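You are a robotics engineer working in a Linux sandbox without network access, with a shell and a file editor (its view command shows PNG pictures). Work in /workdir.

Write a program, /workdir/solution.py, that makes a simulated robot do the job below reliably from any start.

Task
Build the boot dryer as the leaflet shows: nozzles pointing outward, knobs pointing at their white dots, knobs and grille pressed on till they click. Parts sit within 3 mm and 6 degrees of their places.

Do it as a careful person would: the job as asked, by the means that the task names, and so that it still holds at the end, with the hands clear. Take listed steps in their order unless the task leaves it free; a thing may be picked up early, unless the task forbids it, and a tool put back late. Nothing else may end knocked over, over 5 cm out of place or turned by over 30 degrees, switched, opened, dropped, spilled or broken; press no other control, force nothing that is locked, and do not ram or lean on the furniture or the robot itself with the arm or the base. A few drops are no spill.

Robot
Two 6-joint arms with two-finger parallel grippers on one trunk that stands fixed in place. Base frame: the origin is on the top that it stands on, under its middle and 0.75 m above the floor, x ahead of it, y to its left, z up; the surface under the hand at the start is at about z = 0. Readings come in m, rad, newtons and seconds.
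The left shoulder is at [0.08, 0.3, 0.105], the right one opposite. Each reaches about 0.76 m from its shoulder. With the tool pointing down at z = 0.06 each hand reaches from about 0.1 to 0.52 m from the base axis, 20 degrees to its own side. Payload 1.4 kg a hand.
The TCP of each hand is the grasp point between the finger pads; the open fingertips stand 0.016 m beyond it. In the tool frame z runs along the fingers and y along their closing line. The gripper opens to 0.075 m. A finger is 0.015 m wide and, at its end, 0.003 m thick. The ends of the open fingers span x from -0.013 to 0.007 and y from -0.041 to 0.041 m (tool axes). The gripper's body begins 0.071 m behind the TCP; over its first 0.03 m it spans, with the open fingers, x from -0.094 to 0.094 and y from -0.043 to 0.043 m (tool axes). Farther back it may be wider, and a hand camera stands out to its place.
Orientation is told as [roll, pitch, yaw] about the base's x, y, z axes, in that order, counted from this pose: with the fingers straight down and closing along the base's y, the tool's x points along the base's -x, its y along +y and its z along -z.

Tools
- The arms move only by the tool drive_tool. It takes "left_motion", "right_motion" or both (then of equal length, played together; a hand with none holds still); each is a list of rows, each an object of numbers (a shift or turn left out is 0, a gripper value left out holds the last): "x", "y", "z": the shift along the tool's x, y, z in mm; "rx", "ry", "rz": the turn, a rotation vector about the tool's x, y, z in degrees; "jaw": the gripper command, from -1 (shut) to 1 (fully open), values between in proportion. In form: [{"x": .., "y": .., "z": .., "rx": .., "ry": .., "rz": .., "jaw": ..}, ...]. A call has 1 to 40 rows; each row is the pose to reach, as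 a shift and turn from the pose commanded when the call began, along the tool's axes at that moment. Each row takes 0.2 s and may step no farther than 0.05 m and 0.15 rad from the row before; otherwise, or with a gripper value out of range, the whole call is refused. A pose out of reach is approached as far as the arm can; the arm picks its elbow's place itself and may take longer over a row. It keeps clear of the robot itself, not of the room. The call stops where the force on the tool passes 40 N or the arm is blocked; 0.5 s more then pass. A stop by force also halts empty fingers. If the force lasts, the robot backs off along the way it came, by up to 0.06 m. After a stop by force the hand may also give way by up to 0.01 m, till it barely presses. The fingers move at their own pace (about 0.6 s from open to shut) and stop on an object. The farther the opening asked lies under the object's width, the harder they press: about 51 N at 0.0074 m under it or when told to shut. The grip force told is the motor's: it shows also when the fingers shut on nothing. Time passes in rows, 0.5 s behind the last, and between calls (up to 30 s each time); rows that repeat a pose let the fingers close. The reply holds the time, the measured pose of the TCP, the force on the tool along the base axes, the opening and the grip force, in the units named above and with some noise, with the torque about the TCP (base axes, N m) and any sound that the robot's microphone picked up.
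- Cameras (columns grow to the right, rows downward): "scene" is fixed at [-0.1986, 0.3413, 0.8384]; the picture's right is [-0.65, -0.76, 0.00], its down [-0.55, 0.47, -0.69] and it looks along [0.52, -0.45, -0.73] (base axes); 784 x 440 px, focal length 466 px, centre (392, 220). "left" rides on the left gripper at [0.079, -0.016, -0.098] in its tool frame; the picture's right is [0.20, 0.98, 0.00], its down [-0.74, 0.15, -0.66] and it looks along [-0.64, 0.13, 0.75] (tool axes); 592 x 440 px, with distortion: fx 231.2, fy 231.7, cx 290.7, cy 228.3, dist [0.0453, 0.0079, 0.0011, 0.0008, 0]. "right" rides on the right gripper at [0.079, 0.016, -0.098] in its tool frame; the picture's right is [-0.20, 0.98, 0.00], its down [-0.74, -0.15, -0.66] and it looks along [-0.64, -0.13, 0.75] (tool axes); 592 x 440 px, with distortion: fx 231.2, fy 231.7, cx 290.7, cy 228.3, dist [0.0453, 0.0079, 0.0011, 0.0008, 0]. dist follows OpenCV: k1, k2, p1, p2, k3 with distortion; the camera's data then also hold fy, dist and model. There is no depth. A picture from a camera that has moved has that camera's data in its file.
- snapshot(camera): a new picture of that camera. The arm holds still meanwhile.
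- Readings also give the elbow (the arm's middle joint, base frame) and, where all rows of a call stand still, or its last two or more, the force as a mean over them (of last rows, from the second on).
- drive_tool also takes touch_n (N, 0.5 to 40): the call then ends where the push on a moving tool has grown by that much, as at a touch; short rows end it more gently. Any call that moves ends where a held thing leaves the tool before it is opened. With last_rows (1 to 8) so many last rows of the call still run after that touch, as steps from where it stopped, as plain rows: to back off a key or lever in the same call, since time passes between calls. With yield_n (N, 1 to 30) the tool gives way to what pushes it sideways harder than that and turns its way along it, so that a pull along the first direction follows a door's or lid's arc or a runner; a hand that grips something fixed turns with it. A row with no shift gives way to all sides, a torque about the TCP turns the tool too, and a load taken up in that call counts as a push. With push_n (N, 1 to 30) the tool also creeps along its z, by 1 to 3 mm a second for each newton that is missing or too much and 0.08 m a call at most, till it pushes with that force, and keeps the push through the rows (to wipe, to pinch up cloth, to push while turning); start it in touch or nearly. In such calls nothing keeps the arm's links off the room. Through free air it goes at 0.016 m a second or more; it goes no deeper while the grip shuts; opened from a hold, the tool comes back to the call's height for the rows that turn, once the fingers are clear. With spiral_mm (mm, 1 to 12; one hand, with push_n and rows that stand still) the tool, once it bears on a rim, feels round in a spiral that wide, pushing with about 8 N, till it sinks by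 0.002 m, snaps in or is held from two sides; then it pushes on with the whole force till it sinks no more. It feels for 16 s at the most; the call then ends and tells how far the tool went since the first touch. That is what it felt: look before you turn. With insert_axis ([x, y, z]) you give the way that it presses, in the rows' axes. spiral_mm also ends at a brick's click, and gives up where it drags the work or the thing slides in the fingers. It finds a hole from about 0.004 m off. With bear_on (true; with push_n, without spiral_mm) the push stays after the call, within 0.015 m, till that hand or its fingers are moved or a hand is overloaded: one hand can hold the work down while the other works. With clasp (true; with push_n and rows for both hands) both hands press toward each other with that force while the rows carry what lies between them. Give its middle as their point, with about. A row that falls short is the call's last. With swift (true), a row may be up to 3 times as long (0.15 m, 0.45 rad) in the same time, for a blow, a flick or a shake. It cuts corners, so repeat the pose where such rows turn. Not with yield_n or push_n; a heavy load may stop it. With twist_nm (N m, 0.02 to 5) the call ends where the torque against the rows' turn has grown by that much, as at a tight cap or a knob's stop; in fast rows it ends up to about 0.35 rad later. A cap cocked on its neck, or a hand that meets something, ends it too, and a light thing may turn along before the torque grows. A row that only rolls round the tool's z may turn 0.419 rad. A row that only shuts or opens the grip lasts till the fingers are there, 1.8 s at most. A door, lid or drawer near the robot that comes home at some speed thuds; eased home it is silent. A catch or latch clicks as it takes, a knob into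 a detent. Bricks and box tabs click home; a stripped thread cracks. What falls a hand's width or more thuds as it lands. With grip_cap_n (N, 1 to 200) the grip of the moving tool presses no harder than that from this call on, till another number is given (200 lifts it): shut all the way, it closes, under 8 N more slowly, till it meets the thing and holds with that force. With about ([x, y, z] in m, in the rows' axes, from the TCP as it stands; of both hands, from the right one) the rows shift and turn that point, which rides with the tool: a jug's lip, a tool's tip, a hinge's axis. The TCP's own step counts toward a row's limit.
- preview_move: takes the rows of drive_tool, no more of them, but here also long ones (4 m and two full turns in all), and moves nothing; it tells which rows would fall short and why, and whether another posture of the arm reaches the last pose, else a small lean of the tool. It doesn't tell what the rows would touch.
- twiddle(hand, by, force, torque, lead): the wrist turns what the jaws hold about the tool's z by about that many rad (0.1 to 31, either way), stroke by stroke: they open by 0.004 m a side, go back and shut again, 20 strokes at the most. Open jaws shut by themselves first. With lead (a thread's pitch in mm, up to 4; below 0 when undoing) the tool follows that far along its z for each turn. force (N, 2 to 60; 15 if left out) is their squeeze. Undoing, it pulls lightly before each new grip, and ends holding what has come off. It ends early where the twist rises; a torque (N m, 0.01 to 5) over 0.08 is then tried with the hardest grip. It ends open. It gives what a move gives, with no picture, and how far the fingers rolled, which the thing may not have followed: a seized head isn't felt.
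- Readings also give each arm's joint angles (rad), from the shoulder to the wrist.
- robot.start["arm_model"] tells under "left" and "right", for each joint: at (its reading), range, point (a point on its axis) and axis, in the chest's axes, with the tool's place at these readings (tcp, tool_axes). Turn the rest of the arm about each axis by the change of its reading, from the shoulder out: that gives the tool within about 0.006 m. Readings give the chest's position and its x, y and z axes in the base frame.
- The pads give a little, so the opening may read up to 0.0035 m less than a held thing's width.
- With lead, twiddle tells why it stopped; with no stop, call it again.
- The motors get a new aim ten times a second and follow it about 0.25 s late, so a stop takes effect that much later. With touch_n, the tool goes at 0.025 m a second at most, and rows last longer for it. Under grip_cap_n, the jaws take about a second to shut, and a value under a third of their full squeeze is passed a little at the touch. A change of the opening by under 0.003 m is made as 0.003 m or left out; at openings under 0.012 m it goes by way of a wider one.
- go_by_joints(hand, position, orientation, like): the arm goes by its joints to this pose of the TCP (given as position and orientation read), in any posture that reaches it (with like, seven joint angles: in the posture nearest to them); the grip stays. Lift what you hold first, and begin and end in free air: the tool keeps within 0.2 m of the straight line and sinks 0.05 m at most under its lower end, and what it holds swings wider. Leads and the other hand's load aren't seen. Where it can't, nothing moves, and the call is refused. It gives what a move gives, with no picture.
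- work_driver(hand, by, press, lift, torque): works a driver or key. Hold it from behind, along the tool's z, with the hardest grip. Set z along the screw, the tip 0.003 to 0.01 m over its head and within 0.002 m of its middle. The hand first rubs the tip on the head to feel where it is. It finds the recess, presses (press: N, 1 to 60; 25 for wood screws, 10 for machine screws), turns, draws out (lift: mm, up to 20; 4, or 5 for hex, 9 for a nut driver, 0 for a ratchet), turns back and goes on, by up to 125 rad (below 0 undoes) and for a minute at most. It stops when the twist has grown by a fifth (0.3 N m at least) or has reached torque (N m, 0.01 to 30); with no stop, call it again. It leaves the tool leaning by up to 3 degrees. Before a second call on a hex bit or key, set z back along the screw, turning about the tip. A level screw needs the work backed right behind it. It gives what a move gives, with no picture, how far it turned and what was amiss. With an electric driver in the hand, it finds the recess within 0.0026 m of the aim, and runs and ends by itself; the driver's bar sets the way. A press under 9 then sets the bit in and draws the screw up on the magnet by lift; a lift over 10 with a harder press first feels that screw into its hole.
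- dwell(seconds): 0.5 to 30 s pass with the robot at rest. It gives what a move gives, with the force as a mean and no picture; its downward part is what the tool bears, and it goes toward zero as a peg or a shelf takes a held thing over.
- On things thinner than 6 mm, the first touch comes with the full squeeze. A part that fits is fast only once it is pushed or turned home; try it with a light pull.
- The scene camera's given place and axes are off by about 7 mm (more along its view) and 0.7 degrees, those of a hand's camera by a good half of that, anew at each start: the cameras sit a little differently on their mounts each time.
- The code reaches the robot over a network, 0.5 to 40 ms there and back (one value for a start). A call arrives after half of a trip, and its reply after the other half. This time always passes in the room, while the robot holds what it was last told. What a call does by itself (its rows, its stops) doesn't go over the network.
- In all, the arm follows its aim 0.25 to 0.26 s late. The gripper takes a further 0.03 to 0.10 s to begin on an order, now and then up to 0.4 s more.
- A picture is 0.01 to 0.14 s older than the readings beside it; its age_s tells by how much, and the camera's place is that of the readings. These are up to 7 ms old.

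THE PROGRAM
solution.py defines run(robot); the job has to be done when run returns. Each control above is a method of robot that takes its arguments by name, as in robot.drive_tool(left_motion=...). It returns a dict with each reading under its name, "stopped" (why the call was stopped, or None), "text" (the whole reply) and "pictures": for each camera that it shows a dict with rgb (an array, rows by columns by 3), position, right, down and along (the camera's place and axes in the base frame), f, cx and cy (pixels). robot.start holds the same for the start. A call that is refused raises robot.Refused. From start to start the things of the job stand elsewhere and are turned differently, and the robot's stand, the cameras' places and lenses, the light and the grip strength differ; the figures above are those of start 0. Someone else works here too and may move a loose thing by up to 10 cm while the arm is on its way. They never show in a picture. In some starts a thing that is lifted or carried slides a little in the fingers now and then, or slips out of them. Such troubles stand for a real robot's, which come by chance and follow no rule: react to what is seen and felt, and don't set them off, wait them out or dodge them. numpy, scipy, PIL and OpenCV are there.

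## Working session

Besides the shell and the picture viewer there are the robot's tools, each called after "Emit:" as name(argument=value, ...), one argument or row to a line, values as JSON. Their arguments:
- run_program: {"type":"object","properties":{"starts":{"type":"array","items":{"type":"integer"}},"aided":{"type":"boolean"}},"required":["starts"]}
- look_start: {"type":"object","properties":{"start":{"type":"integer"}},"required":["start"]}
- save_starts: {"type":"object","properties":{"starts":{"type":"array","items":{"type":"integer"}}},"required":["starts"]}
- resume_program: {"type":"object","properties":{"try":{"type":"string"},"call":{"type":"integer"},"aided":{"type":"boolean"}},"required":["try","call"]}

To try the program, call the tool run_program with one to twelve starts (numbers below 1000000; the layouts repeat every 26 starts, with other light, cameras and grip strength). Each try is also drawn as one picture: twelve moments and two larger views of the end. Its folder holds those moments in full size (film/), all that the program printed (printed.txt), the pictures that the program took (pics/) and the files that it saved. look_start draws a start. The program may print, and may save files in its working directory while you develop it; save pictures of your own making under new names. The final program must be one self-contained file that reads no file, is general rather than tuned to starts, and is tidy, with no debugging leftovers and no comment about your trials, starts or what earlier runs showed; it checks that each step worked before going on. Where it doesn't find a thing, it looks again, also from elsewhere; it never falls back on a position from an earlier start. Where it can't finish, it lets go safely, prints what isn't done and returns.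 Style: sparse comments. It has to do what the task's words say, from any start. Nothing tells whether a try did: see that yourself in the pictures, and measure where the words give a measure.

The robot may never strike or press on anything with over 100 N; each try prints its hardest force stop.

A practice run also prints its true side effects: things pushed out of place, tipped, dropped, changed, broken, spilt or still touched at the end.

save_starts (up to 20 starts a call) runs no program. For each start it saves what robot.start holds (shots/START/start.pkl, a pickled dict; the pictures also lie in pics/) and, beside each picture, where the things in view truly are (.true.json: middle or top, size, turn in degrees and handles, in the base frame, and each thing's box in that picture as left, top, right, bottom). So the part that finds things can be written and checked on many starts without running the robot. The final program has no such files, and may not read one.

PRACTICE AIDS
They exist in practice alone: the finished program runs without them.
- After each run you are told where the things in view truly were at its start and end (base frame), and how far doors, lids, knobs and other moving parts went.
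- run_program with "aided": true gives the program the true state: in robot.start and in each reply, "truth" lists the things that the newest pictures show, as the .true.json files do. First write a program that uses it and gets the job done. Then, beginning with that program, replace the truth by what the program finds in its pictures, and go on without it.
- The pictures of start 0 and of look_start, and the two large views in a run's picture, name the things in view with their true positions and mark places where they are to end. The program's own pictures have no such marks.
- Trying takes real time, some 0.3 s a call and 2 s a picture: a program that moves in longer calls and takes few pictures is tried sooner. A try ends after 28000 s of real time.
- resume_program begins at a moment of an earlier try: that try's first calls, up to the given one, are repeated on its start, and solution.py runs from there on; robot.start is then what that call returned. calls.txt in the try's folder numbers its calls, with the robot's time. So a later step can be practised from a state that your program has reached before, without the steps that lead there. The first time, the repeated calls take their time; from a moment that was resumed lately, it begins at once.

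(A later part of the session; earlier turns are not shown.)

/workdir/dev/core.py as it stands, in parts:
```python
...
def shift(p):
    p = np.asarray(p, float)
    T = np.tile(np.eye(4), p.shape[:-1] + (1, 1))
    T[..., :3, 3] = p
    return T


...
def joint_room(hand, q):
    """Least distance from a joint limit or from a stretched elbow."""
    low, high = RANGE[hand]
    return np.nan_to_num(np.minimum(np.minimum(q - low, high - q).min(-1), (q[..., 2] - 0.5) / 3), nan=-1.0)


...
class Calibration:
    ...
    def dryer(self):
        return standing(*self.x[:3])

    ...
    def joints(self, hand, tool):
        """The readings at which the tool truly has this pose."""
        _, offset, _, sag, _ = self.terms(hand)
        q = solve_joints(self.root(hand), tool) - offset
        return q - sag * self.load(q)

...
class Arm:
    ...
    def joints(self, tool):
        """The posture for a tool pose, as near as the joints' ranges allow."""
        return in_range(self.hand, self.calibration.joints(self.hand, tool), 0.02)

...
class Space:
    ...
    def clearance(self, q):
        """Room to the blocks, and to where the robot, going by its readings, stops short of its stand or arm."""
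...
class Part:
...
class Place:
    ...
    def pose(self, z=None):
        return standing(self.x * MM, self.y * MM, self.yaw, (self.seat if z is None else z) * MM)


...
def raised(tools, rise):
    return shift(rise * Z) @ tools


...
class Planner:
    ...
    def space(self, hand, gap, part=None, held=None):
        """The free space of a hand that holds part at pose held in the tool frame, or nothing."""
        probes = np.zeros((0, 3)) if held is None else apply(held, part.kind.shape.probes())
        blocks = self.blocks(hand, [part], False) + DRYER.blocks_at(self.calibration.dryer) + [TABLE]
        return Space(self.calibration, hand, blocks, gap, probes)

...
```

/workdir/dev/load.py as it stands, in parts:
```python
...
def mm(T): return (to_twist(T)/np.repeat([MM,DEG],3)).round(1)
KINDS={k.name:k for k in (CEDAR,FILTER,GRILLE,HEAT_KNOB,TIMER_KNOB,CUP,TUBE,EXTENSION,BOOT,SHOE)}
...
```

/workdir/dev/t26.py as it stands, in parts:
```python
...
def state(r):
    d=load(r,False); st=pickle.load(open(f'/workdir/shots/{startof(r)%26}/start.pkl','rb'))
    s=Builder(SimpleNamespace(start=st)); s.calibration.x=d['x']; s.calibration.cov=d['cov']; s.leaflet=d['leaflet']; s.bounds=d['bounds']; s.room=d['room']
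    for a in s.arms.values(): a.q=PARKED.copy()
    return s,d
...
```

```bash
cd /workdir; cat src/90_builder.py; cat dev/debug.py; cat solution.py; ls dev runs
```

```text
# ---------------------------------------------------------------- building

SEATED = spread_of([0.0015, 0.0015, 0.002], 0.015, 0.05)


def upright(pose, point):
    """A pose set straight about one of its points."""
    return standing(*apply(pose, point[None])[0, :2], heading(pose), apply(pose, point[None])[0, 2]) @ shift(-point)


class Builder(Surveyor):
    def __init__(self, robot):
        super().__init__(robot)
        self.steps = leaflet_steps()

    def measure(self, view, part, spread, any_yaw=False):
        """A part's pose as a picture shows it, or None."""
        shape, back = part.kind.shape, inv(view.pose)
        blockers = self.in_the_way(view, part) + [(DRYER, back @ self.calibration.dryer)]
        found = search_fit(shape, view, back @ part.pose, spread, self.rng, blockers)
        for T in part.kind.spun(found.pose)[1:] if any_yaw else ():
            other = fit(shape, T, 4 * spread, [(view, np.eye(4), blockers)], (6, 4, 3, 2, 2))
            found = other if other.hits > 1.08 * found.hits else found
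        pose = view.pose @ found.pose
        return pose if found.share > 0.3 and found.count > 12 and self.wood_share(view, part, pose) < 0.4 else None

    @staticmethod
    def wood_share(view, part, pose):
        return np.mean(view.lookup(view.labels, apply(pose, part.kind.inside), LABEL['unseen']) == LABEL['wood'])

    def hidden(self, view, part):
        return shown_share(view, part.kind.shape, inv(view.pose) @ part.pose, self.in_the_way(view, part)) < 0.5

    def review(self, view, target):
        """Brings the loose parts round a target up to date, and notes any that have gone."""
        for part in [part for part in self.parts if not part.place and part is not target]:
            T = inv(view.pose) @ part.pose
            if norm(T[:3, 3]) < 0.45 and shown_share(view, part.kind.shape, T, self.in_the_way(view, part)) > 0.7:
                if self.wood_share(view, part, part.pose) > 0.9:
                    self.lose(part, part.pose[:3, 3])
                elif norm((part.pose - target.pose)[:3, 3]) < 0.13:
                    pose = self.measure(view, part, on_table(part.pose, 0.003, 0.05))
                    part.pose = part.pose if pose is None else pose

    def measure_held(self, view, move):
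        """Finds how the part lies in the fingers, where it may have slid or swung round the pinch."""
        mount, shape = inv(self.calibration.mount(move.hand)), move.part.kind.shape
        A = adjoint(inv(move.held) @ shift(move.hold.pad))
        best = None
        for scale in (1, 4):
            spread = A @ np.diag(np.array([1.5 * scale, 0.6, 1.5 * scale, 8, 30 * scale, 8]) * MM) ** 2 @ A.T
            spread += spread_of(0, 0, 0.02)
            found = search_fit(shape, view, mount @ move.held, spread, self.rng)
            best = found if best is None or found.hits > 1.15 * best.hits else best
        if best.share > 0.25:
            move.held = inv(mount) @ best.pose
        return best.share > 0.25

    def ban(self, arm, tool, why):
        self.banned[arm.hand].append(tool)
        raise Failed(why)

    def approach(self, arm, move):
        """Brings the open fingers round the part; tells whether the plan still holds for what is seen."""
        part, hold, planned = move.part, move.hold, move.part.pose
        level = self.leaves_level(move, planned @ move.grip)
        lookout = overlook(planned @ move.grip, level)
        self.go(arm, arm.joints(lookout), hold.parting if part.place else hold.opening)
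        for close in (False, True):
            view = self.look(arm.hand)
            if part.place:
                self.sight(view, self.in_the_way(view))
            spread = SEATED if part.place else on_table(part.pose, 0.002 if close else 0.005, 0.06)
            pose = self.measure(view, part, spread, any_yaw=not close and not part.place)
            if pose is None and self.hidden(view, part):
                pose = part.pose
            if pose is None:
                self.lose(part, part.pose[:3, 3])
                arm.line_to(lookout)
                return False
            part.pose = upright(pose, hold.point) if part.place else pose
            tool = part.pose @ move.grip
            if not close:
                self.review(view, part)
                if self.lost_at is not None or norm(to_twist(inv(planned) @ pose)[3:]) > 12 * DEG:
                    return False
                if self.room_at(move, tool, part.place, [level]) < -0.001:
                    return False
                if not arm.reaches([backed_off(tool, 0.03, level), backed_off(tool, 0.01, level), tool]):
                    self.ban(arm, tool, 'the hand would come too near the robot')
                arm.line_to(backed_off(tool, 0.037, level))
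        arm.line_to(backed_off(tool, 0.019, level))
        arm.settle(backed_off(tool, 0.017, level), hold.pad, 0.0015, 2)
        arm.line_to(backed_off(tool, 0.002, level), 0.008)
        arm.settle(tool, hold.pad, 0.001, 3)
        if norm(arm.miss(tool, hold.pad)) > 0.004:
            arm.adrift = True
            arm.line_to(backed_off(arm.tool, 0.055, level))
            self.ban(arm, tool, 'the fingers did not get round the part')
        return True

    def grasp(self, arm, move):
        part, hold = move.part, move.hold
        move.held = inv(arm.tool) @ part.pose
        move.held[1, 3] -= apply(move.held, hold.point[None])[0, 1]
        arm.jaws(0)
        if not -0.005 < arm.gap - hold.width < 0.003 or arm.gap < 0.002:
            move.held = None
            arm.jaws(hold.opening)
            arm.line_to(overlook(arm.tool, self.leaves_level(move, arm.tool)))
            self.lose(part, part.pose[:3, 3])
            raise Failed(f'the grip on the {part.kind.name} missed')

    def lift(self, arm, move):
        arm.line_to(raised(arm.tool, 0.04))
        self.feel(arm, move.part)
        self.measure_held(self.look(arm.hand), move)

    def let_go(self, arm, move):
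        move.part.pose = arm.tool @ move.held
        level = self.leaves_level(move, arm.tool)
        arm.jaws(move.hold.parting)
        move.held = None
        arm.line_to(backed_off(arm.tool, 0.055, level))
        return self.look(arm.hand)

    def put_down(self, arm, move):
        part = move.part
        self.go(arm, arm.joints(raised(move.target, 0.04) @ inv(move.held)), None, part, move.held)
        self.measure_held(self.look(arm.hand), move)
        tool = move.target @ inv(move.held)
        arm.line_to(raised(tool, 0.004))
        arm.settle(raised(tool, 0.002), move.held[:3, 3], 0.002, 2)
        self.feel(arm, part)
        arm.press(move.held[:3, 3], 4)
        pose = self.measure(self.let_go(arm, move), part, on_table(move.target, 0.004, 0.06) + spread_of(0.001, 0.02, 0))
        if pose is None:
            self.lose(part, move.target[:3, 3])
        else:
            part.pose = standing(*pose[:2, 3], heading(pose))

    def put_away(self, arm, move):
        """Sets down a part that could not be brought where it was meant to go."""
        spots = self.free_spots(move.part, 1500)
        room = self.rate_on_table(arm.hand, move.hold, spots @ inv(move.held), True, move.part)
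        if room.max() < 0:
            raise Failed(f'there is no room to set down the {move.part.kind.name}')
        move.target = spots[np.argmax(room.clip(None, 0.015) - 0.01 * norm(spots[:, :3, 3] - arm.tool[:3, 3]))]
        self.put_down(arm, move)

    def goal(self, view, move):
        """The part's seat, as this picture shows the dryer and the stack that it goes on."""
        below = move.place.below
        self.sight(view, self.in_the_way(view))
        goal = self.calibration.dryer @ move.target
        if below and below.kind in (TUBE, EXTENSION):
            pose = self.measure(view, below.part, spread_of([0.0012, 0.0012, 0.001], 0.006, 0.001))
            if pose is not None:
                goal[:3, 3] = apply(pose, (move.place.seat - below.seat) * MM * Z[None])[0]
        return goal

    def line_up(self, arm, move):
        """Brings the part's foot to just over its place; gives the tool's pose for any height of the foot."""
        place, part = move.place, move.part
        goal = self.calibration.dryer @ move.target

        def tool(height):
            return raised(goal, (height - place.seat) * MM) @ inv(move.held)

        arm.line_to(tool(place.entry + 10))
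        for _ in range(3):
            self.feel(arm, part)
            view = self.look(arm.hand)
            self.measure_held(view, move)
            part.pose = arm.tool @ move.held
            goal = self.goal(view, move)
            off = to_twist(inv(arm.tool @ move.held) @ goal)
            if norm(off[:2]) < 0.004 and norm(off[3:]) < 3 * DEG:
                break
            if self.room_at(move, tool(place.seat), place) < -0.003:
                raise Failed(f'the {part.kind.name} has shifted too far in the fingers')
            arm.line_to(tool(place.entry + 10))
        arm.line_to(tool(place.entry + 5), 0.006)
        arm.settle(tool(place.entry + 4), move.held[:3, 3], 0.0008, 3)
        arm.settle(tool(place.entry + 2.5), move.held[:3, 3], 0.0005, 4)
        return tool

    def slide_on(self, arm, move, tool, feel_round):
        """Lowers the part on to its seat and presses it home; tells whether it got there."""
        place, foot = move.place, move.held[:3, 3]

        def height():
            return place.seat - arm.miss(tool(place.seat), foot)[2] / MM

        arm.line_to(tool(max(place.entry - 7, place.seat)), 0.003)
        if height() > place.entry - 3:
            arm.press(foot, 8)
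        if height() > place.entry - 3 and feel_round:
            arm.drive([arm.aim] * 2, push_n=8, spiral_mm=4, insert_axis=(-arm.read[2, :3]).tolist())
        if height() > place.entry - 3 and place.kind.push < 20:
            return False
        return self.push_home(arm, move, tool(place.seat))

    @staticmethod
    def push_home(arm, move, seated):
        foot, push = move.held[:3, 3], move.part.kind.push
        arm.line_to(seated, 0.005)
        if push > 20:
            return any('click' in arm.press(foot, force) for force in (15, 25, 34)) or arm.miss(seated, foot)[2] > -MM
        arm.press(foot, push)
        return arm.miss(seated, foot)[2] > -0.003

    def put_on(self, arm, move):
        place, part = move.place, move.part
        self.retarget(move)
        seated = self.calibration.dryer @ move.target @ inv(move.held)
        over = raised(seated, (place.entry - place.seat + 16) * MM)
        self.go(arm, arm.joints(over), None, part, move.held)
        if not arm.reaches([raised(seated, 0.02), seated]):
            self.ban(arm, seated, 'the hand would come too near the robot')
        for attempt in range(4):
            tool = self.line_up(arm, move)
            home = self.slide_on(arm, move, tool, attempt > 0)
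            self.feel(arm, part)
            if home:
                break
            arm.line_to(raised(arm.tool, tool(place.entry + 14)[2, 3] - arm.tool[2, 3]), 0.006)
            if arm.adrift:
                arm.anchor()
        else:
            self.ban(arm, seated, f'the {part.kind.name} does not go on')
        part.place, place.part = place, part

    def turn_on_seat(self, arm, move):
        """Turns a seated part about its own axis to the yaw wanted, and presses it home again."""
        goal = standing(*move.part.pose[:2, 3], heading(self.calibration.dryer @ move.target), move.place.seat * MM)
        for _ in range(3):
            off = wrap(heading(goal) - heading(arm.tool @ move.held))
            if abs(off) < 1.5 * DEG:
                break
            for angle in np.linspace(-off, 0, 2 + int(abs(off) / 0.3))[1:]:
                arm.line_to(goal @ turn(2, angle) @ inv(move.held), 0.008)
            view = self.look(arm.hand)
            self.measure_held(view, move)
            move.part.pose = arm.tool @ move.held
            self.sight(view, self.in_the_way(view))
        self.push_home(arm, move, goal @ inv(move.held))

    def inspect(self, view, move):
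        """Notes how a part that has been let go sits on its place."""
        self.sight(view, self.in_the_way(view))
        part, place = move.part, move.place
        part.pose = self.calibration.dryer @ move.target
        pose = self.measure(view, part, SEATED)
        part.pose = part.pose if pose is None else pose
        place.tries += 1
        off = wrap(heading(part.pose) - heading(self.calibration.dryer @ place.pose()), 2 * np.pi / part.kind.turns)
        place.done = not part.kind.swivels or abs(off) < 3 * DEG

    def carry(self, move):
        arm = self.arms[move.hand]
        self.make_way(arm)
        if not self.approach(arm, move):
            return
        self.grasp(arm, move)
        if move.part.place:
            self.turn_on_seat(arm, move)
        else:
            try:
                self.lift(arm, move)
                if not move.place:
                    return self.put_down(arm, move)
                self.put_on(arm, move)
            except Failed:
                if move.held is not None and move.part in self.parts:
                    self.put_away(arm, move)
                raise
        self.inspect(self.let_go(arm, move), move)

    def open_places(self):
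        return [place for step in self.steps for place in step if not place.done]

    def build(self):
        self.prepare()
        self.search()
        for step in self.steps:
            problem = None
            for _ in range(8 + 4 * len(step)):
                places = [place for place in step if not place.done]
                if not places:
                    break
                try:
                    if self.lost_at is not None:
                        self.search()
                    move = self.choose(places, self.open_places())
                    if move:
                        self.carry(move)
                        continue
                except Failed as failure:
                    problem = failure
                    continue
                raise Failed(f'no {places[0].kind.name} is to be had')
            else:
                raise problem or Failed('it takes too many tries')


def run(robot):
    builder = Builder(robot)
    try:
        builder.build()
    except Failed as failure:
        print('Stopped because', failure)
    for arm in builder.arms.values():
        builder.park(arm)
    for place in builder.open_places():
        print('Not fitted:', place.kind.name)
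import sys; sys.path.insert(0,'/workdir/dev')
import core, pickle, time, traceback, re, os
from core import *
np.set_printoptions(precision=1,suppress=True,linewidth=170)
LOG=[]; MOVES=[]; T0=time.time(); OUT=[]; S=[]; EVENTS=[]
def mm(T): return (to_twist(T)/np.repeat([MM,DEG],3)).round(1)
def now(): return max(a.reply['t'] for a in S[0].arms.values()) if S else 0
def say(*a):
    OUT.append(' '.join(str(x) for x in a))
    with open('debug.txt','a') as f: f.write(OUT[-1]+'\n')
def event(x): EVENTS.append(f'{now():.0f}:{x}'); say('!!',EVENTS[-1])
def hook(cls,name,after=None,before=None):
    raw=cls.__dict__[name] if isinstance(cls,type) else None
    f=getattr(cls,name)
    def g(*a,**k):
        if before: before(*a,**k)
        r=f(*a,**k)
        if after: after(r,*a,**k)
        return r
    setattr(cls,name,staticmethod(g) if isinstance(raw,staticmethod) else g)
LAST={'fits':[]}
hook(core,'fit',lambda r,shape,*a,**k: LAST['fits'].append(r))
hook(Surveyor,'__init__',lambda r,s,*a: S.append(s))
def _look(v,s,camera):
    v.n=len(LOG); v.notes=[]; os.makedirs('v',exist_ok=True); cv2.imwrite(f'v/{v.n}.png',np.dstack([v.rgb,v.free*255]),[cv2.IMWRITE_PNG_COMPRESSION,1])
    LOG.append(dict(camera=camera,focal=v.focal,centre=v.centre,dist=v.dist,read=v.read,pose=v.pose,q=v.q,way=v.way,gap=s.arms[camera].gap if camera in s.arms else 0,mount=s.calibration.mount(camera) if camera in s.arms else None,notes=v.notes,t=now(),used=False))
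hook(Surveyor,'look',_look)
def best(): return max(LAST['fits'],key=lambda f:f.hits)
def _sight0(s,v,*a,**k): LAST['fits']=[]; LAST['T']=inv(v.pose)@s.calibration.dryer
def _sight(r,s,v,*a,**k):
    if not LAST['fits']: return
    f=best(); say('    sight',v.n,v.camera,r,mm(inv(LAST['T'])@f.pose),round(f.share,2),f.count); v.notes.append(('dryer',f.pose,'sight',f.share))
hook(Surveyor,'sight',_sight,_sight0)
def _m0(s,v,part,*a,**k): LAST['fits']=[]; LAST['P']=part.pose
def _m(r,s,v,part,*a,**k):
    f=best(); who=sys._getframe(2).f_code.co_name
    say('    measure',v.n,who,part.kind.name,'NONE' if r is None else mm(inv(LAST['P'])@r),round(f.share,2),f.count); v.notes.append((part.kind.name,f.pose if r is None else inv(v.pose)@r,who,f.share))
    if r is None and who!='review': event(f'unseen {part.kind.name} in {who} #{v.n}')
hook(Builder,'measure',_m,_m0)
def _h0(s,v,m,*a,**k): LAST['fits']=[]; LAST['H']=m.held
def _h(r,s,v,m,*a,**k):
    f=best(); d=mm(inv(LAST['H'])@m.held); say('    held',v.n,r,d,round(f.share,2),f.count); v.notes.append((m.part.kind.name,inv(LOG[v.n]['mount'])@m.held,'held',f.share))
    if not r or norm(d[:3])>3 or norm(d[3:5])>4: event(f'held {m.part.kind.name} #{v.n} {r} {d}')
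hook(Builder,'measure_held',_h,_h0)
def _drive(r,arm,poses,gap=None,**o):
    p=arm.reply; MOVES.append(dict(hand=arm.hand,t=p['t'],q=arm.q.copy(),aim=poses[-1],way=arm.way.copy(),F=p[arm.hand+'_wrist_force'],M=p[arm.hand+'_ft_torque'],n=len(poses),gap=arm.gap,o=o,adrift=arm.adrift,stopped=p['stopped'],who=sys._getframe(3).f_code.co_name,tool=arm.tool))
    if p['stopped']: event('STOP '+p['stopped'][:100])
    extra=[l for l in p['text'].split('\n') if not re.match(r'(t|left|right|chest|stops so)[^:]*:',l)]
    if extra and extra!=LAST.get('extra'): say('      text',extra)
    LAST['extra']=extra
hook(Arm,'drive',_drive)
hook(Arm,'settle',lambda r,arm,tool,point,*a,**k: say('      settle',r,arm.miss(tool,point)*1000,mm(inv(tool)@arm.tool)[3:]))
def _p0(arm,point,force): LAST['pt']=apply(arm.tool,point[None])[0]
hook(Arm,'press',lambda r,arm,point,force: say('      press',force,(apply(arm.tool,point[None])[0]-LAST['pt'])*1000,'z',round(apply(arm.tool,point[None])[0,2]*1000,1),'F',MOVES[-2]['F'],'click' in r),_p0)
def _carry0(s,m):
    say(f"{now():.0f}s CARRY {m.part.kind.name} {m.hand} {'reseat' if m.part.place else 'place' if m.place else 'relay'} from {(m.part.pose[:2,3]*1000).round()} to {(m.target[:2,3]*1000).round()} yaw {heading(m.target)/DEG:.0f} tilt {np.sign(-m.grip[2,0])*(180-lean(m.grip)/DEG):.0f} w {m.hold.width*1000:.0f} score {m.score*1000:.0f} keep {s.keep_off*1000:.0f} wall {time.time()-T0:.0f}")
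hook(Builder,'carry',None,_carry0)
hook(Builder,'approach',lambda r,s,arm,m: None if r else event('replan '+m.part.kind.name))
hook(Builder,'grasp',lambda r,s,arm,m: say('    grasp gap',round((arm.gap-m.hold.width)*1000,1),'force',arm.reply[arm.hand+'_finger_force']))
def _slide(r,s,arm,m,tool,*a):
    say('    slide',r,'miss',arm.miss(tool(m.place.seat),m.held[:3,3])*1000)
    if not r: event('jam '+m.part.kind.name)
hook(Builder,'slide_on',_slide)
def _insp(r,s,v,m):
    d=mm(inv(s.calibration.dryer@m.place.pose())@m.part.pose); d[5]=wrap(d[5],360/m.part.kind.turns) if m.part.kind.turns<36 else 0
    say('    inspect',m.part.kind.name,mm(inv(s.calibration.dryer@m.target)@m.part.pose),'done',m.place.done)
hook(Builder,'inspect',_insp)
hook(Surveyor,'lose',lambda r,s,part,near: event('lose '+part.kind.name+' in '+sys._getframe(2).f_code.co_name))
hook(Surveyor,'detect',lambda r,s,*a,**k: say(f'{now():.0f}s detect: missing',[k.name for k in s.missing()],'doubtful',len(r),[(p.kind.name,(p.pose[:2,3]*1000).round().tolist(),round(lean(p.pose)/DEG)) for p in s.parts if not p.place]))
_init=Failed.__init__
def _failed(self,*a): _init(self,*a); event('FAILED '+str(a[0])+' in '+sys._getframe(2).f_code.co_name)
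Failed.__init__=_failed
def save(s):
    vs=[dict(e,final=s.calibration.camera(SimpleNamespace(**e))[0]) for e in LOG]
    pickle.dump(dict(views=vs,x=s.calibration.x,cov=s.calibration.cov,leaflet=s.leaflet,bounds=getattr(s,'bounds',None),room=s.room,moves=MOVES,parts=[(p.kind.name,p.pose,p.place is not None) for p in s.parts]),open('log.pkl','wb'))
def main(robot):
    try: core.run(robot)
    except Exception: say(traceback.format_exc()); print(traceback.format_exc()[-500:])
    print(len(LOG),'pictures',round(time.time()-T0),'s wall;',len(EVENTS),'events:',' | '.join(EVENTS)[:500])
    save(S[0])
import sys; sys.path.insert(0,'/workdir/dev')
from debug import main
def run(robot):
    main(robot)
dev:
__pycache__
ba.py
ba2.py
ba3.py
ba4.py
core.py
debug.py
exp1.py
kin.py
load.py
mont.py
ov.py
prev_rows.pkl
shapes.py
show.py
show2.py
sub.py
t1.py
t10.py
t11.py
t12.py
t13.py
t14.py
t15.py
t16.py
t17.py
t18.py
t19.py
t2.py
t20.py
t21.py
t22.py
t23.py
t24.py
t25.py
t26.py
t27.py
t3.py
t4.py
t5.py
t6.py
t7.py
vis.py
x.py
zoom.py

runs:
003_start1
004_start1
005_start1
006_start1
007_start1
008_start1
009_start1
010_start1
011_start0
011_start18
012_start27
012_start31
012_start34
012_start35
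012_start36
012_start38
012_start39
012_start41
012_start43
012_start45
013_start1
014_start1
015_start1
015_start18
015_start3
015_start5
016_start1
016_start18
016_start3
016_start5
```

```bash
cd /workdir; ls runs/016_start5 runs/016_start5/film | head -40; cat dev/t26.py dev/t27.py dev/t21.py dev/t14.py dev/load.py dev/sub.py
```

```text
runs/016_start5:
calls.txt
debug.txt
film
film.png
log.pkl
pics
printed.txt
solution.py
v

runs/016_start5/film:
00_0s.png
01_52s.png
02_102s.png
03_162s.png
04_263s.png
05_408s.png
06_628s.png
07_815s.png
08_1010s.png
09_1181s.png
10_1454s.png
11_1771s.png
from load import *
def state(r):
    d=load(r,False); st=pickle.load(open(f'/workdir/shots/{startof(r)%26}/start.pkl','rb'))
    s=Builder(SimpleNamespace(start=st)); s.calibration.x=d['x']; s.calibration.cov=d['cov']; s.leaflet=d['leaflet']; s.bounds=d['bounds']; s.room=d['room']
    for a in s.arms.values(): a.q=PARKED.copy()
    return s,d
if __name__=='__main__':
  for r,n,step,k,hi,yaw in (('016_start18',43,0,1,0,0),('016_start18',48,0,1,0,0),('016_start18',53,0,1,0,0),('016_start5',33,0,0,0,0),('016_start5',56,0,0,1,0)):
    s,d=state(r); e=d['meta'][n]; held=e['mount']@e['notes'][0][1]; place=s.steps[step][k]; hold=place.kind.holds[hi]
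    tools=s.calibration.dryer@place.pose()@turn(2,[0,np.pi])@inv(held)
    balls=hand_balls(e['camera'],hold.parting)
    print(r,n,s.rate_on_dryer(e['camera'],hold,tools,True,place)*1000,'floor',((tools[..., 2, :3] @ balls[:, :3].T - balls[:, 3]).min(-1) + tools[..., 2, 3])*1000-DECK,joint_room(e['camera'],s.calibration.joints(e['camera'],tools)),mm(inv(held)),tools[:,2,:3].round(2))
from t26 import *
import time
s,d=state('016_start18'); s.parts=[Part(KINDS[n],T) for n,T,_ in d['parts']]
for n in (223,228,233):
    e=d['meta'][n]; held=e['mount']@e['notes'][0][1]; place=s.steps[-1][1]; part=[p for p,(_,_,pl) in zip(s.parts,d['parts']) if not pl][0]
    arm=s.arms['left']; over=raised(s.calibration.dryer@place.pose()@inv(held),0.036)
    sp=s.space('left',0.038,part,held); t=time.time(); g=arm.joints(over)
    print(sp.clearance(np.array([e['q'],g]))*1000)
    try: r=sp.route(e['q'],g); print(len(r),time.time()-t,s.calibration.tool('left',r)[:,:3,3]*1000,sp.clearance(densify(np.r_[[e['q']],r],0.2))*1000)
    except Failed: print('failed',time.time()-t)
for h in (22,30,36,40,44):
    H=Hold(BOOT.shape,36,h); print(h,[f'{az*10}:'+','.join(str(int(round(t/DEG))) for t in TILTS[az][H.allowed[az]&(TILTS[az]>-1)&(TILTS[az]<1.7)][[0,-1]])+'/'+str((H.allowed[az]&(TILTS[az]>-1)&(TILTS[az]<1.7)).sum()) for az in (0,3,6,9,12,15,18) if (H.allowed[az]&(TILTS[az]>-1)&(TILTS[az]<1.7)).any()])
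for H in SHOE.holds: print([f'{az*10}:'+','.join(str(int(round(t/DEG))) for t in TILTS[az][H.allowed[az]&(TILTS[az]>-1)&(TILTS[az]<1.7)][[0,-1]])+'/'+str((H.allowed[az]&(TILTS[az]>-1)&(TILTS[az]<1.7)).sum()) for az in (0,3,6,9,12,15,18) if (H.allowed[az]&(TILTS[az]>-1)&(TILTS[az]<1.7)).any()])
from t17 import *
from t14 import simulate
for st in [k for k in range(26) if k!=7][int(sys.argv[1])::2]:
    s=world(st); s.parts=[]
    for step in s.steps[:6]:
        for p in step:
            part=Part(p.kind,s.calibration.dryer@p.pose(),p); p.part=part; p.done=True; s.parts.append(part)
    s.parts+=[Part(k,P) for k,P in truth(st)[1] if k in (BOOT,SHOE)]
    for k in s.missing(): s.parts.append(Part(k,s.free_spots(Part(k,np.eye(4)),50)[0]@np.eye(4)))
    simulate(s,str(st))
from load import *
import time
def simulate(s,name):
    out=name+':'; t=time.time()
    for step in s.steps:
        for _ in range(12):
            places=[p for p in step if not p.done]
            if not places: break
            m=s.choose(places,s.open_places())
            if not m:
                out+=' NONE:'+places[0].kind.name+str([(p.pose[:2,3]*1000).round() for p in s.parts if p.kind is places[0].kind and not p.place]); p=places[0].part or [p for p in s.parts if p.kind is places[0].kind and not p.place][0]; m=Move(0,p,'x',None,np.eye(4),places[0].pose(),places[0])
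            else: out+=f" {m.part.kind.name[:2]}{m.hand[0].upper()}{'@' if m.part.place else '' if m.place else '>'}{round(np.sign(-m.grip[2,0])*(180-lean(m.grip)/DEG))}{'!'*round((KEEP_OFF-s.keep_off)/0.006)}"+(f'({(m.score-.06)*1000:.0f})' if m.place and m.score<0.068 else '')
            if m.place:
                m.part.place=m.place; m.place.part=m.part; m.part.pose=s.calibration.dryer@m.target
                off=wrap(heading(m.target)-m.place.yaw,2*np.pi/m.place.kind.turns)/DEG; m.place.done=abs(off)<1
                if not m.place.done: out+=f'[{off:.0f}]'
            else: m.part.pose=m.target
    print(out,f'{time.time()-t:.0f}s',flush=True)
if __name__=='__main__':
  for r in runs(sys.argv[1])[int(sys.argv[2])::2]:
    s,d=offline(r,Builder); D,tr=truth(startof(r)); G=d['dryer']@inv(D)
    try: s.parts=[Part(KINDS[k],P) for k,P in pickle.load(open(f'/tmp/parts_{r}.pkl','rb'))]
    except IOError:
        s.detect()
        for k,P in tr:
            if min([norm((G@P)[:2,3]-p.pose[:2,3]) for p in s.parts if p.kind is k]+[1])>0.012 and k in s.missing(): s.parts.append(Part(k,G@P))
        pickle.dump([(p.kind.name,p.pose) for p in s.parts],open(f'/tmp/parts_{r}.pkl','wb'))
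    simulate(s,r)
import sys; sys.path.insert(0,'/workdir/dev')
from core import *
import pickle,glob,json
np.set_printoptions(precision=1,suppress=True,linewidth=170)
def mm(T): return (to_twist(T)/np.repeat([MM,DEG],3)).round(1)
KINDS={k.name:k for k in (CEDAR,FILTER,GRILLE,HEAT_KNOB,TIMER_KNOB,CUP,TUBE,EXTENSION,BOOT,SHOE)}
def mk(e,final=True):
    if 'rgb' not in e:
        im=cv2.imread(e['file'],-1); e=dict(e,rgb=im[...,:3].copy(),free=np.packbits(im[...,3]>0))
    R=e['read']; v=View(e['camera'],dict(rgb=e['rgb'],f=e['focal'][0],fy=e['focal'][1],cx=e['centre'][0]+.5,cy=e['centre'][1]+.5,dist=e['dist'],position=R[:3,3],right=R[:3,0],down=R[:3,1],along=R[:3,2]))
    v.pose=e['final' if final else 'pose']; v.free=np.unpackbits(e['free']).reshape(v.free.shape); v.q=e['q']; v.way=e['way']; v.gap=e['gap']; v.mount=e['mount']; v.used=e['used']; v.notes=e.get('notes',[])
    return v
class Lazy:
    def __init__(s,run,meta,final): s.run,s.meta,s.final=run,meta,final
    def __len__(s): return len(s.meta)
    def __getitem__(s,i):
        v=mk(dict(s.meta[i],file=f'/workdir/runs/{s.run}/v/{i}.png'),s.final); v.n=i; return v
def load(run,final=True):
    d=pickle.load(open(f'/workdir/runs/{run}/log.pkl','rb')); d['meta']=d['views']; d['views']=Lazy(run,d['meta'],final)
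    d['dryer']=standing(*d['x'][:3]); return d
def crop(v,shape,T,size=330,label='',draw=True,gamma=0.7,pad=1.25):
    uv=v.pixels(apply(T,shape.corners)); c=(uv.min(0)+uv.max(0))/2; w=max((uv.max(0)-uv.min(0)).max()*pad,40); s=size/w
    if v.camera!='scene': s=-s
    M=np.array([[s,0,size/2-s*c[0]],[0,s,size/2-s*c[1]]])
    im=cv2.warpAffine((255*(v.rgb[...,::-1]/255.)**gamma).astype('u1'),M,(size,size),flags=cv2.INTER_CUBIC)
    if draw:
        e=Edges(v,shape,T,2)
        for p,o,wt in zip(e.uv,e.offset,e.weight):
            q=M@np.r_[p,1]; cv2.circle(im,(int(q[0]*4),int(q[1]*4)),5,(0,255,0) if abs(o)<0.8 and wt>0.3 else (0,0,255),-1,cv2.LINE_AA,2)
    cv2.putText(im,label,(3,14),0,0.45,(0,255,255),1); return im
def sheet(ims,cols,out='/workdir/v/a.png'):
    ims=list(ims)
    while len(ims)%cols: ims.append(ims[0]*0)
    cv2.imwrite(out,np.vstack([np.hstack(ims[i:i+cols]) for i in range(0,len(ims),cols)]))
PAL=np.array([(120,170,200),(0,0,0),(255,255,255),(255,0,0),(0,200,0),(0,140,255),(40,60,130),(0,0,255),(255,0,255),(128,128,128)],'u1')
def up(v,im): return im[::-1,::-1].copy() if v.camera!='scene' else cv2.resize(im,(592,440))
NAMES={'boot nozzle':BOOT,'shoe nozzle':SHOE,'long air tube':TUBE,'short extension tube':EXTENSION,'drip cup':CUP,'cedar scent block':CEDAR,'dryer air filter':FILTER,'dryer intake grille':GRILLE}
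def truth(start):
    out=[]; D=None
    for f in glob.glob(f'/workdir/shots/{start%26}/pics/*true.json'):
        for t in json.load(open(f))['things']:
            x,y=t['centre'][:2]
            if t['name']=='boot dryer base': D=standing(x,y,(t['yaw']+90)*DEG)
            elif t['name'] in NAMES:
                k=NAMES[t['name']]; T=standing(x,y,t['yaw']*DEG)@shift([{SHOE:-0.0105,BOOT:-0.014}.get(k,0),0,0])
                if not any(norm(T[:2,3]-o[1][:2,3])<0.01 for o in out): out.append((k,T))
    return D,out
def runs(pat): return sorted(r.split('/')[-2] for r in glob.glob(f'/workdir/runs/{pat}/log.pkl'))
def startof(r): return int(r.split('start')[1])
def calib(d):
    c=Calibration(); c.x=d['x']; c.cov=d['cov']; return c
def offline(r,cls=None):
    d=load(r); st=pickle.load(open(f'/workdir/shots/{startof(r)%26}/start.pkl','rb'))
    s=(cls or Surveyor)(SimpleNamespace(start=st)); s.calibration.x=d['x']; s.calibration.cov=d['cov']; s.leaflet=d['leaflet']; s.bounds=d['bounds']; s.room=d['room']; s.room.pop('unknown',0)
    s.views=[v for v in d['views'] if v.used]
    for a in s.arms.values(): a.q=PARKED.copy()
    return s,d
def sub(f,a,b,n=1):
    f='/workdir/src/'+f if '/' not in f else f
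    import glob; f=glob.glob(f+'*')[0]
    s=open(f).read(); assert s.count(a)>=1,(f,a); assert n==0 or s.count(a)==n,(f,a,s.count(a)); open(f,'w').write(s.replace(a,b))
```

View /workdir/runs/016_start5/film.png

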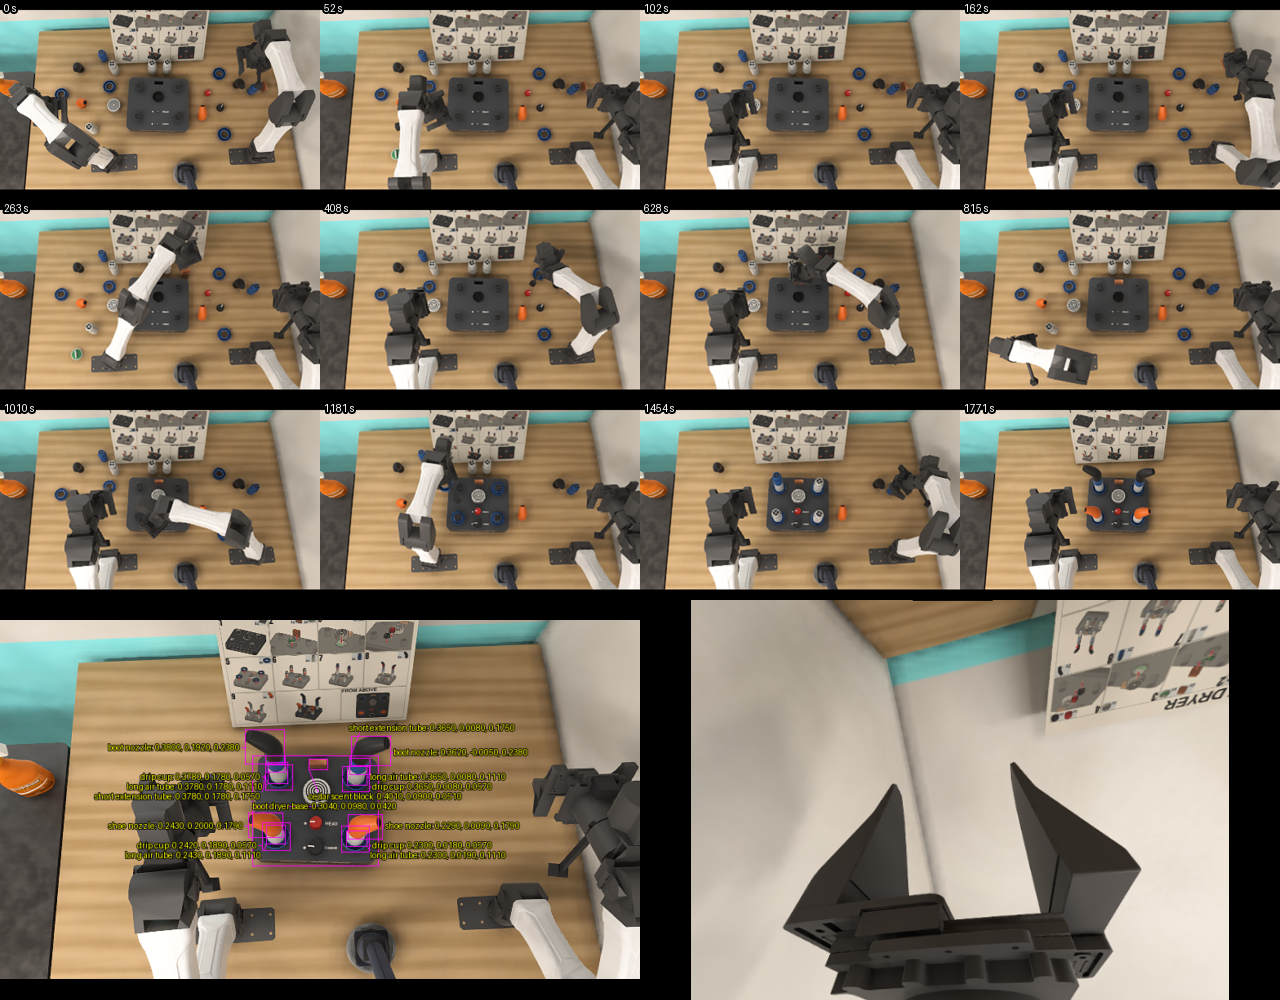

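```bash
cd /workdir; cat dev/t17.py; grep -v "^      \|sight" runs/016_start5/debug.txt | cut -c1-170 | head -150
```

```text
from load import *
import core
def world(st):
    start=pickle.load(open(f'/workdir/shots/{st}/start.pkl','rb'))
    s=Builder(SimpleNamespace(start=start)); D,tr=truth(st); s.calibration.x[:3]=D[0,3],D[1,3],heading(D)
    s.fence([View('scene',start['pictures']['scene'])]); s.leaflet=standing(D[0,3]+0.185,D[1,3]); s.room['leaflet']=LEAFLET.blocks_at(s.leaflet)
    s.parts=[Part(k,P) for k,P in tr]
    for a in s.arms.values(): a.q=PARKED.copy()
    return s
if __name__=='__main__':
  for st in range(26):
    if st==7: continue
    s=world(st); out=f'{st} n={len(s.parts)}'
    for p in s.parts:
        d=min(norm(p.pose[:2,3]-[0.06,y]) for y in (0.3,-0.3))
        res=[]
        for s.keep_off in (0.017,0.005,-0.02):
            res.append([round(1000*max(s.rate_take(h,hold,p,*s.parts).max() for hold in p.kind.holds)) for h in s.arms])
        if max(res[0])<5: out+=f' {p.kind.name} {(p.pose[:2,3]*1000).round()} yaw {heading(p.pose)/DEG:.0f} d={d*1000:.0f} {res};'
    print(out,flush=True)
115s detect: missing [] doubtful 1886 [('shoe nozzle', [241.0, -96.0], 0), ('drip cup', [405.0, 322.0], 0), ('boot nozzle', [390.0, -278.0], 0), ('drip cup', [156.0, -189
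115s CARRY cedar block right place from [ 366. -395.] to [97.  0.] yaw 90 tilt 36 w 14 score 68 keep 17 wall 108
    measure 31 approach cedar block [ 2.3 -2.1  0.1 -0.3 -0.3  0.5] 0.46 78
    measure 31 review boot nozzle [-0.7  0.   1.   0.4  0.1 -0.2] 0.69 77
    measure 31 review extension [ 1.2  0.3 -0.2 -0.2 -0.2  0.8] 0.68 119
    measure 32 approach cedar block [ 1.1  0.  -0.5 -0.1  0.3 -0.5] 0.47 78
    grasp gap -1.0 force 56.2
    held 33 True [-1.9  1.3  3.3  0.3 -1.1  0.4] 0.54 38
!! 136:held cedar block #33 True [-1.9  1.3  3.3  0.3 -1.1  0.4]
!! 136:FAILED the cedar block has shifted too far in the fingers in put_on
    held 34 True [-0.1 -0.1 -0.1 -0.3  0.2 -0.2] 0.49 39
    measure 35 put_down cedar block [-0.4 -1.  -0.3 -1.  -3.4  0.1] 0.5 78
147s CARRY cedar block right place from [ 309. -389.] to [97.  0.] yaw 90 tilt 36 w 14 score 79 keep 17 wall 131
    measure 36 approach cedar block [-1.6  0.8  2.  -0.4 -0.1 -0.3] 0.49 79
    measure 36 review extension [ 0.7  0.7  0.6  0.1  0.2 -0.9] 0.72 119
    measure 37 approach cedar block [ 4.5 -0.9 -1.4 -0.6 -0.6 -0.5] 0.44 78
    grasp gap -1.0 force 56.0
    held 38 True [-1.3  0.4  0.6 -1.   1.2  1.4] 0.56 41
    held 39 True [-1.   0.5  1.1  0.2 -1.4 -0.3] 0.62 50
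    slide False miss [-0.2 -0.8 -4.5]
!! 186:jam cedar block
    held 40 True [-0.5  0.2  0.4  0.2 -0.6 -0.3] 0.74 41
    slide False miss [ 0.2 -0.6 -4.9]
!! 204:jam cedar block
    held 41 True [-0.1  0.2  0.1  0.2 -0.4 -0.1] 0.74 41
    slide False miss [ -6.4  -6.7 -26.7]
!! 236:jam cedar block
    held 42 True [-0.1  0.2  0.2  0.2 -0.1 -0.1] 0.74 41
!! 240:FAILED the cedar block has shifted too far in the fingers in put_on
    held 43 True [-0.  -0.2  0.4 -0.1 -0.3  0.1] 0.68 40
    measure 44 put_down cedar block [-2.4 -1.6 -0.8 -1.9  2.  -0.5] 0.52 78
254s CARRY cedar block left place from [457. -42.] to [97.  0.] yaw 90 tilt 30 w 14 score 79 keep 17 wall 242
    measure 45 approach cedar block [ 7.   1.4 -0.6 -0.3 -0.2  0.8] 0.51 79
    measure 46 approach cedar block [-2.4 -0.1 -0.6 -0.4  0.  -0.5] 0.5 78
    grasp gap -1.0 force 56.3
    held 47 True [-1.7 -0.   1.9 -0.1  0.9  0.2] 0.62 40
    held 48 True [ 0.2  0.1  0.3 -0.1  0.3 -0.3] 0.67 41
    slide False miss [-0.2  0.7 -4.6]
!! 295:jam cedar block
    held 49 True [ 0.9  0.1  1.1 -0.5  0.9  0.2] 0.67 40
    slide False miss [ 0.4 -0.1 -5.9]
!! 315:jam cedar block
    held 50 True [ 1.4  0.2  1.9 -0.9  1.7  0.1] 0.68 39
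    slide False miss [ 0.6 -1.6 -8.3]
!! 334:jam cedar block
    held 51 True [ 0.  -0.1  0.2  0.2  0.2 -0.1] 0.69 39
    slide False miss [ 0.6 -1.4 -8.5]
!! 353:jam cedar block
!! 355:FAILED the cedar block does not go on in put_on
    held 52 True [-1.3 -0.2 -2.1  0.3 -2.  -0.1] 0.67 39
    measure 53 put_down cedar block [ 2.3 -0.3 -0.1 -1.2 -3.1  1. ] 0.6 77
372s CARRY cedar block right place from [465. -31.] to [97.  0.] yaw 90 tilt 48 w 41 score 76 keep 17 wall 350
    measure 54 approach cedar block [-4.   2.   1.6  0.3  0.  -0.6] 0.54 78
    measure 54 review air tube [ 1.3  0.6 -0.4  0.   0.  -0. ] 0.52 107
    measure 55 approach cedar block [ 0.6 -0.9 -1.1 -0.1 -0.1  0.9] 0.63 78
    grasp gap -2.1 force 56.3
    held 56 True [ 1.3  1.  -0.8  4.   0.1 -0.5] 0.64 57
!! 394:held cedar block #56 True [ 1.3  1.  -0.8  4.   0.1 -0.5]
!! 394:FAILED the cedar block has shifted too far in the fingers in put_on
    held 57 True [-0.  -1.6  0.5  0.1 -0.2  0.9] 0.8 56
    measure 58 put_down cedar block [ 0.1 -3.8 -1.4  1.7 -0.9  0.8] 0.49 75
411s CARRY cedar block right place from [ 516. -233.] to [97.  0.] yaw 90 tilt 48 w 41 score 80 keep 17 wall 381
    measure 59 approach cedar block [-2.1 -0.2 -2.1 -0.1 -0.1 -1.2] 0.48 75
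    measure 60 approach cedar block [ 0.6  0.1  1.5  0.3 -0.2  0.9] 0.53 75
    grasp gap -1.9 force 56.1
    held 61 True [ 1.2  3.3  1.4  3.1 -0.4  1.6] 0.74 57
!! 424:held cedar block #61 True [ 1.2  3.3  1.4  3.1 -0.4  1.6]
!! 424:FAILED the cedar block has shifted too far in the fingers in put_on
    held 62 True [-0.   0.  -0.   0.2  0.2 -0.6] 0.8 57
    measure 63 put_down cedar block [-0.1 -3.5 -1.2  0.9 -0.8  0.4] 0.5 78
437s CARRY cedar block right place from [ 510. -239.] to [97.  0.] yaw 90 tilt 36 w 14 score 80 keep 17 wall 405
    measure 64 approach cedar block NONE 0.2 78
!! 443:unseen cedar block in approach #64
!! 443:lose cedar block in approach
!! 445:replan cedar block
452s detect: missing [] doubtful 20323 [('shoe nozzle', [241.0, -96.0], 0), ('drip cup', [405.0, 322.0], 0), ('boot nozzle', [390.0, -278.0], 0), ('drip cup', [156.0, -18
452s CARRY cedar block right place from [ 505. -241.] to [97.  0.] yaw 90 tilt 48 w 41 score 80 keep 17 wall 416
    measure 67 approach cedar block [ 1.7 -4.9 -1.6 -0.  -0.1  0.6] 0.49 75
    measure 68 approach cedar block [-0.7  1.9  1.6 -0.2  0.1 -0.3] 0.52 75
    grasp gap -1.9 force 56.0
    held 69 True [0.9 1.7 0.6 3.7 0.4 1.1] 0.78 60
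!! 467:FAILED the cedar block has shifted too far in the fingers in put_on
    held 70 True [ 0.2 -0.2 -0.   0.5 -0.4  0.3] 0.77 60
    measure 71 put_down cedar block [-0.1 -2.7 -0.8 -1.9 -0.8 -0.1] 0.53 78
480s CARRY cedar block right place from [ 522. -262.] to [97.  0.] yaw 90 tilt 42 w 41 score 80 keep 17 wall 440
    measure 72 approach cedar block [-2.  -0.6 -3.1 -0.2 -0.3 -0.6] 0.49 78
    measure 73 approach cedar block [ 1.1 -1.   1.4  0.1 -0.2  0.6] 0.52 75
    grasp gap -1.9 force 55.4
    held 74 True [ 1.4  5.3  3.1  8.4 -0.3  1.2] 0.74 56
!! 493:held cedar block #74 True [ 1.4  5.3  3.1  8.4 -0.3  1.2]
!! 493:FAILED the cedar block has shifted too far in the fingers in put_on
    held 75 True [-0.  -0.2 -0.1  0.4 -0.2  0. ] 0.75 57
    measure 76 put_down cedar block [-1.  -4.3 -1.3 -2.5 -0.8 -0.9] 0.52 75
503s CARRY cedar block right place from [ 513. -253.] to [97.  0.] yaw 90 tilt 48 w 41 score 80 keep 17 wall 460
    measure 77 approach cedar block [-0.6 -1.2 -2.4  0.1 -0.3 -0.1] 0.49 78
    measure 77 review boot nozzle [ 2.  -1.2 -1.8 -0.3 -0.1  2.5] 0.54 47
    measure 78 approach cedar block [ 0.6  2.8  5.   0.1 -0.2  0.9] 0.49 75
    grasp gap -1.7 force 55.3
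    held 79 True [ 1.1  1.2 -2.   3.8 -0.1 -0.1] 0.74 59
!! 517:FAILED the cedar block has shifted too far in the fingers in put_on
    held 80 True [-0.1  0.7 -0.2  0.7  0.6  1.3] 0.69 59
    measure 81 put_down cedar block [-1.5  0.4  0.9 -0.1 -0.1 -0.5] 0.67 78
534s CARRY cedar block right place from [ 546. -250.] to [97.  0.] yaw 90 tilt 48 w 41 score 80 keep 17 wall 487
    measure 82 approach cedar block [ 1.8  0.5  1.5 -0.1 -0.3 -0.9] 0.55 78
    measure 83 approach cedar block [-0.6 -0.6 -0.4 -0.1 -0.   0.6] 0.63 75
    grasp gap -1.9 force 55.9
    held 84 True [ 1.2 -1.1 -0.4  4.1  0.3  1.5] 0.68 60
!! 547:held cedar block #84 True [ 1.2 -1.1 -0.4  4.1  0.3  1.5]
!! 547:FAILED the cedar block has shifted too far in the fingers in put_on
    held 85 True [ 0.1 -1.4 -0.4  0.8 -0.2 -0.3] 0.69 58
    measure 86 put_down cedar block [-0.7  1.7  0.8 -0.5 -0.2 -0.5] 0.72 78
558s CARRY cedar block right place from [ 549. -248.] to [97.  0.] yaw 90 tilt 48 w 41 score 80 keep 17 wall 508
    measure 87 approach cedar block [ 1.6  0.4  1.   0.  -0.1  1. ] 0.58 78
    measure 88 approach cedar block [-0.3  0.3 -0.1 -0.1 -0.4 -0.1] 0.66 75
    grasp gap -1.9 force 55.6
    held 89 True [ 1.  -2.6 -0.7  3.5 -0.1  1.1] 0.66 59
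!! 574:FAILED the cedar block has shifted too far in the fingers in put_on
    held 90 True [-0.1  1.1  0.3  0.4  0.5  0.1] 0.76 59
    measure 91 put_down cedar block [-0.4  0.9  3.1 -0.4 -0.3  0.1] 0.47 75
590s CARRY cedar block right place from [ 538. -275.] to [97.  0.] yaw 90 tilt 36 w 14 score 80 keep 17 wall 535
    measure 92 approach cedar block [-2.5 -2.8  1.  -0.   0.1 -2.1] 0.51 79
    measure 93 approach cedar block [ 2.2 -0.2 -2.4 -0.1  0.4  0. ] 0.53 78
    grasp gap -1.0 force 56.0
    held 94 True [0.1 0.8 1.1 0.2 0.3 0.3] 0.65 39
    held 95 True [-0.8  0.3  0.5  0.1 -0.4 -0.2] 0.7 40
    slide False miss [-0.5 -0.7 -3.3]
!! 633:jam cedar block
    held 96 True [-0.8 -0.1  1.4 -0.5 -2.   0.2] 0.73 40
    slide False miss [ 0.1 -0.5 -4.6]
!! 653:jam cedar block
    held 97 True [-0.3  0.2  0.5  0.2 -0.5  0. ] 0.72 40
    slide False miss [ -6.6  -5.2 -26.3]
!! 690:jam cedar block
    held 98 True [-0.3 -0.1  0.  -0.1  0.3  0.1] 0.74 39
    slide False miss [ 0.4 -0.2 -5.2]
!! 709:jam cedar block
!! 711:FAILED the cedar block does not go on in put_on
    held 99 True [ 0.2 -0.2  0.  -0.1  0.   0.1] 0.67 38
    measure 100 put_down cedar block [-4.3 -1.1 -0.  -1.7  2.5 -0.7] 0.53 78
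726s CARRY cedar block left place from [474. -29.] to [97.  0.] yaw 90 tilt 30 w 41 score 73 keep 17 wall 664
    measure 101 approach cedar block [ 3.5  2.4 -0.4  0.3  0.1 -0.5] 0.48 78
    measure 101 review air tube [-0.5 -1.5 -0.7  0.1 -0.3 -8.2] 0.7 129
    measure 102 approach cedar block [ 0.1 -4.2 -3.5  0.1 -0.   0. ] 0.54 75
    grasp gap -1.9 force 55.8
    held 103 True [-0.6  0.6  0.9  2.5  0.2 -0.9] 0.71 54
    held 104 True [-0.  -0.3 -0.2  0.4  0.1 -0.1] 0.73 61
    slide False miss [ -0.8   0.5 -23.5]
!! 765:jam cedar block
    held 105 True [ 0.2 -0.1 -0.1  0.  -0.  -0. ] 0.78 56
!! 792:STOP stopped in row 2 (left hand): it sank and bears again, or is held from two sides; the commanded pose
```

```bash
cd /workdir/dev; cat > t28.py <<'EOF'
from t26 import *
import time
s,d=state('016_start18'); s.parts=[Part(KINDS[n],T) for n,T,_ in d['parts']]
print(mm(s.calibration.dryer))
for n in (223,228,233):
    e=d['meta'][n]; held=e['mount']@e['notes'][0][1]; place=s.steps[-1][1]; part=[p for p,(_,_,pl) in zip(s.parts,d['parts']) if not pl][0]
    arm=s.arms['left']; over=raised(s.calibration.dryer@place.pose()@inv(held),0.036)
    sp=s.space('left',0.038,part,held); g=arm.joints(over)
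    print('start',e['q'].round(2).tolist(),'goal',g.round(2).tolist(),'tcp',over[:3,3]*1000,'z',over[:3,2].round(2).tolist())
    q=s.calibration.joints('left',shift(np.linspace(0,0.2,11)[:,None,None]*Z)@over)
    print(' lifted clear',sp.clearance(np.nan_to_num(q))*1000,'room',joint_room('left',q).round(2).tolist())
    t=time.time(); sp.clearance(np.tile(g,(10,1))); t1=time.time(); sp.clearance(np.tile(g,(100,1))); t2=time.time(); sp.clearance(np.tile(g,(1000,1))); print(t1-t,t2-t1,time.time()-t2,len(sp.blocks),len(sp.tool_balls))
EOF
python3 t28.py
```

```text
[308.5  89.1   0.    0.    0.    3.2]
start [0.4, -0.02, 2.08, 0.9, -0.29, -0.96] goal [-1.03, 0.23, 1.25, 1.34, 0.07, 0.32] tcp [243.7   4.2 197.3] z [0.08, -0.29, -0.95]
 lifted clear [[17.4]
 [26. ]
 [26. ]
 [26. ]
 [11.5]
 [26. ]
 [26. ]
 [26. ]
 [26. ]
 [26. ]
 [26. ]] room [[0.2], [0.1], [-0.0], [-0.13], [-0.33], [-1.0], [-1.0], [-1.0], [-1.0], [-1.0], [-1.0]]
0.005810976028442383 0.04081606864929199 0.4131772518157959 85 152
start [0.4, -0.1, 2.16, 0.81, -0.18, -0.46] goal [-1.03, 0.23, 1.24, 1.35, 0.05, 0.31] tcp [243.5   4.8 197.3] z [0.08, -0.28, -0.96]
 lifted clear [[17.4]
 [26. ]
 [26. ]
 [26. ]
 [ 6.6]
 [26. ]
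 [26. ]
 [26. ]
 [26. ]
 [26. ]
 [26. ]] room [[0.18], [0.09], [-0.02], [-0.14], [-0.36], [-1.0], [-1.0], [-1.0], [-1.0], [-1.0], [-1.0]]
0.005760669708251953 0.04185795783996582 0.4043443202972412 85 152
start [0.33, -0.14, 2.19, 0.87, -0.27, -0.8] goal [-1.02, 0.25, 1.23, 1.36, 0.08, 0.33] tcp [244.    3.1 197.3] z [0.06, -0.29, -0.96]
 lifted clear [[17.4]
 [26. ]
 [26. ]
 [26. ]
 [26. ]
 [26. ]
 [26. ]
 [26. ]
 [26. ]
 [26. ]
 [26. ]] room [[0.17], [0.08], [-0.03], [-0.16], [-1.0], [-1.0], [-1.0], [-1.0], [-1.0], [-1.0], [-1.0]]
0.0054895877838134766 0.04155921936035156 0.4023866653442383 85 152
```

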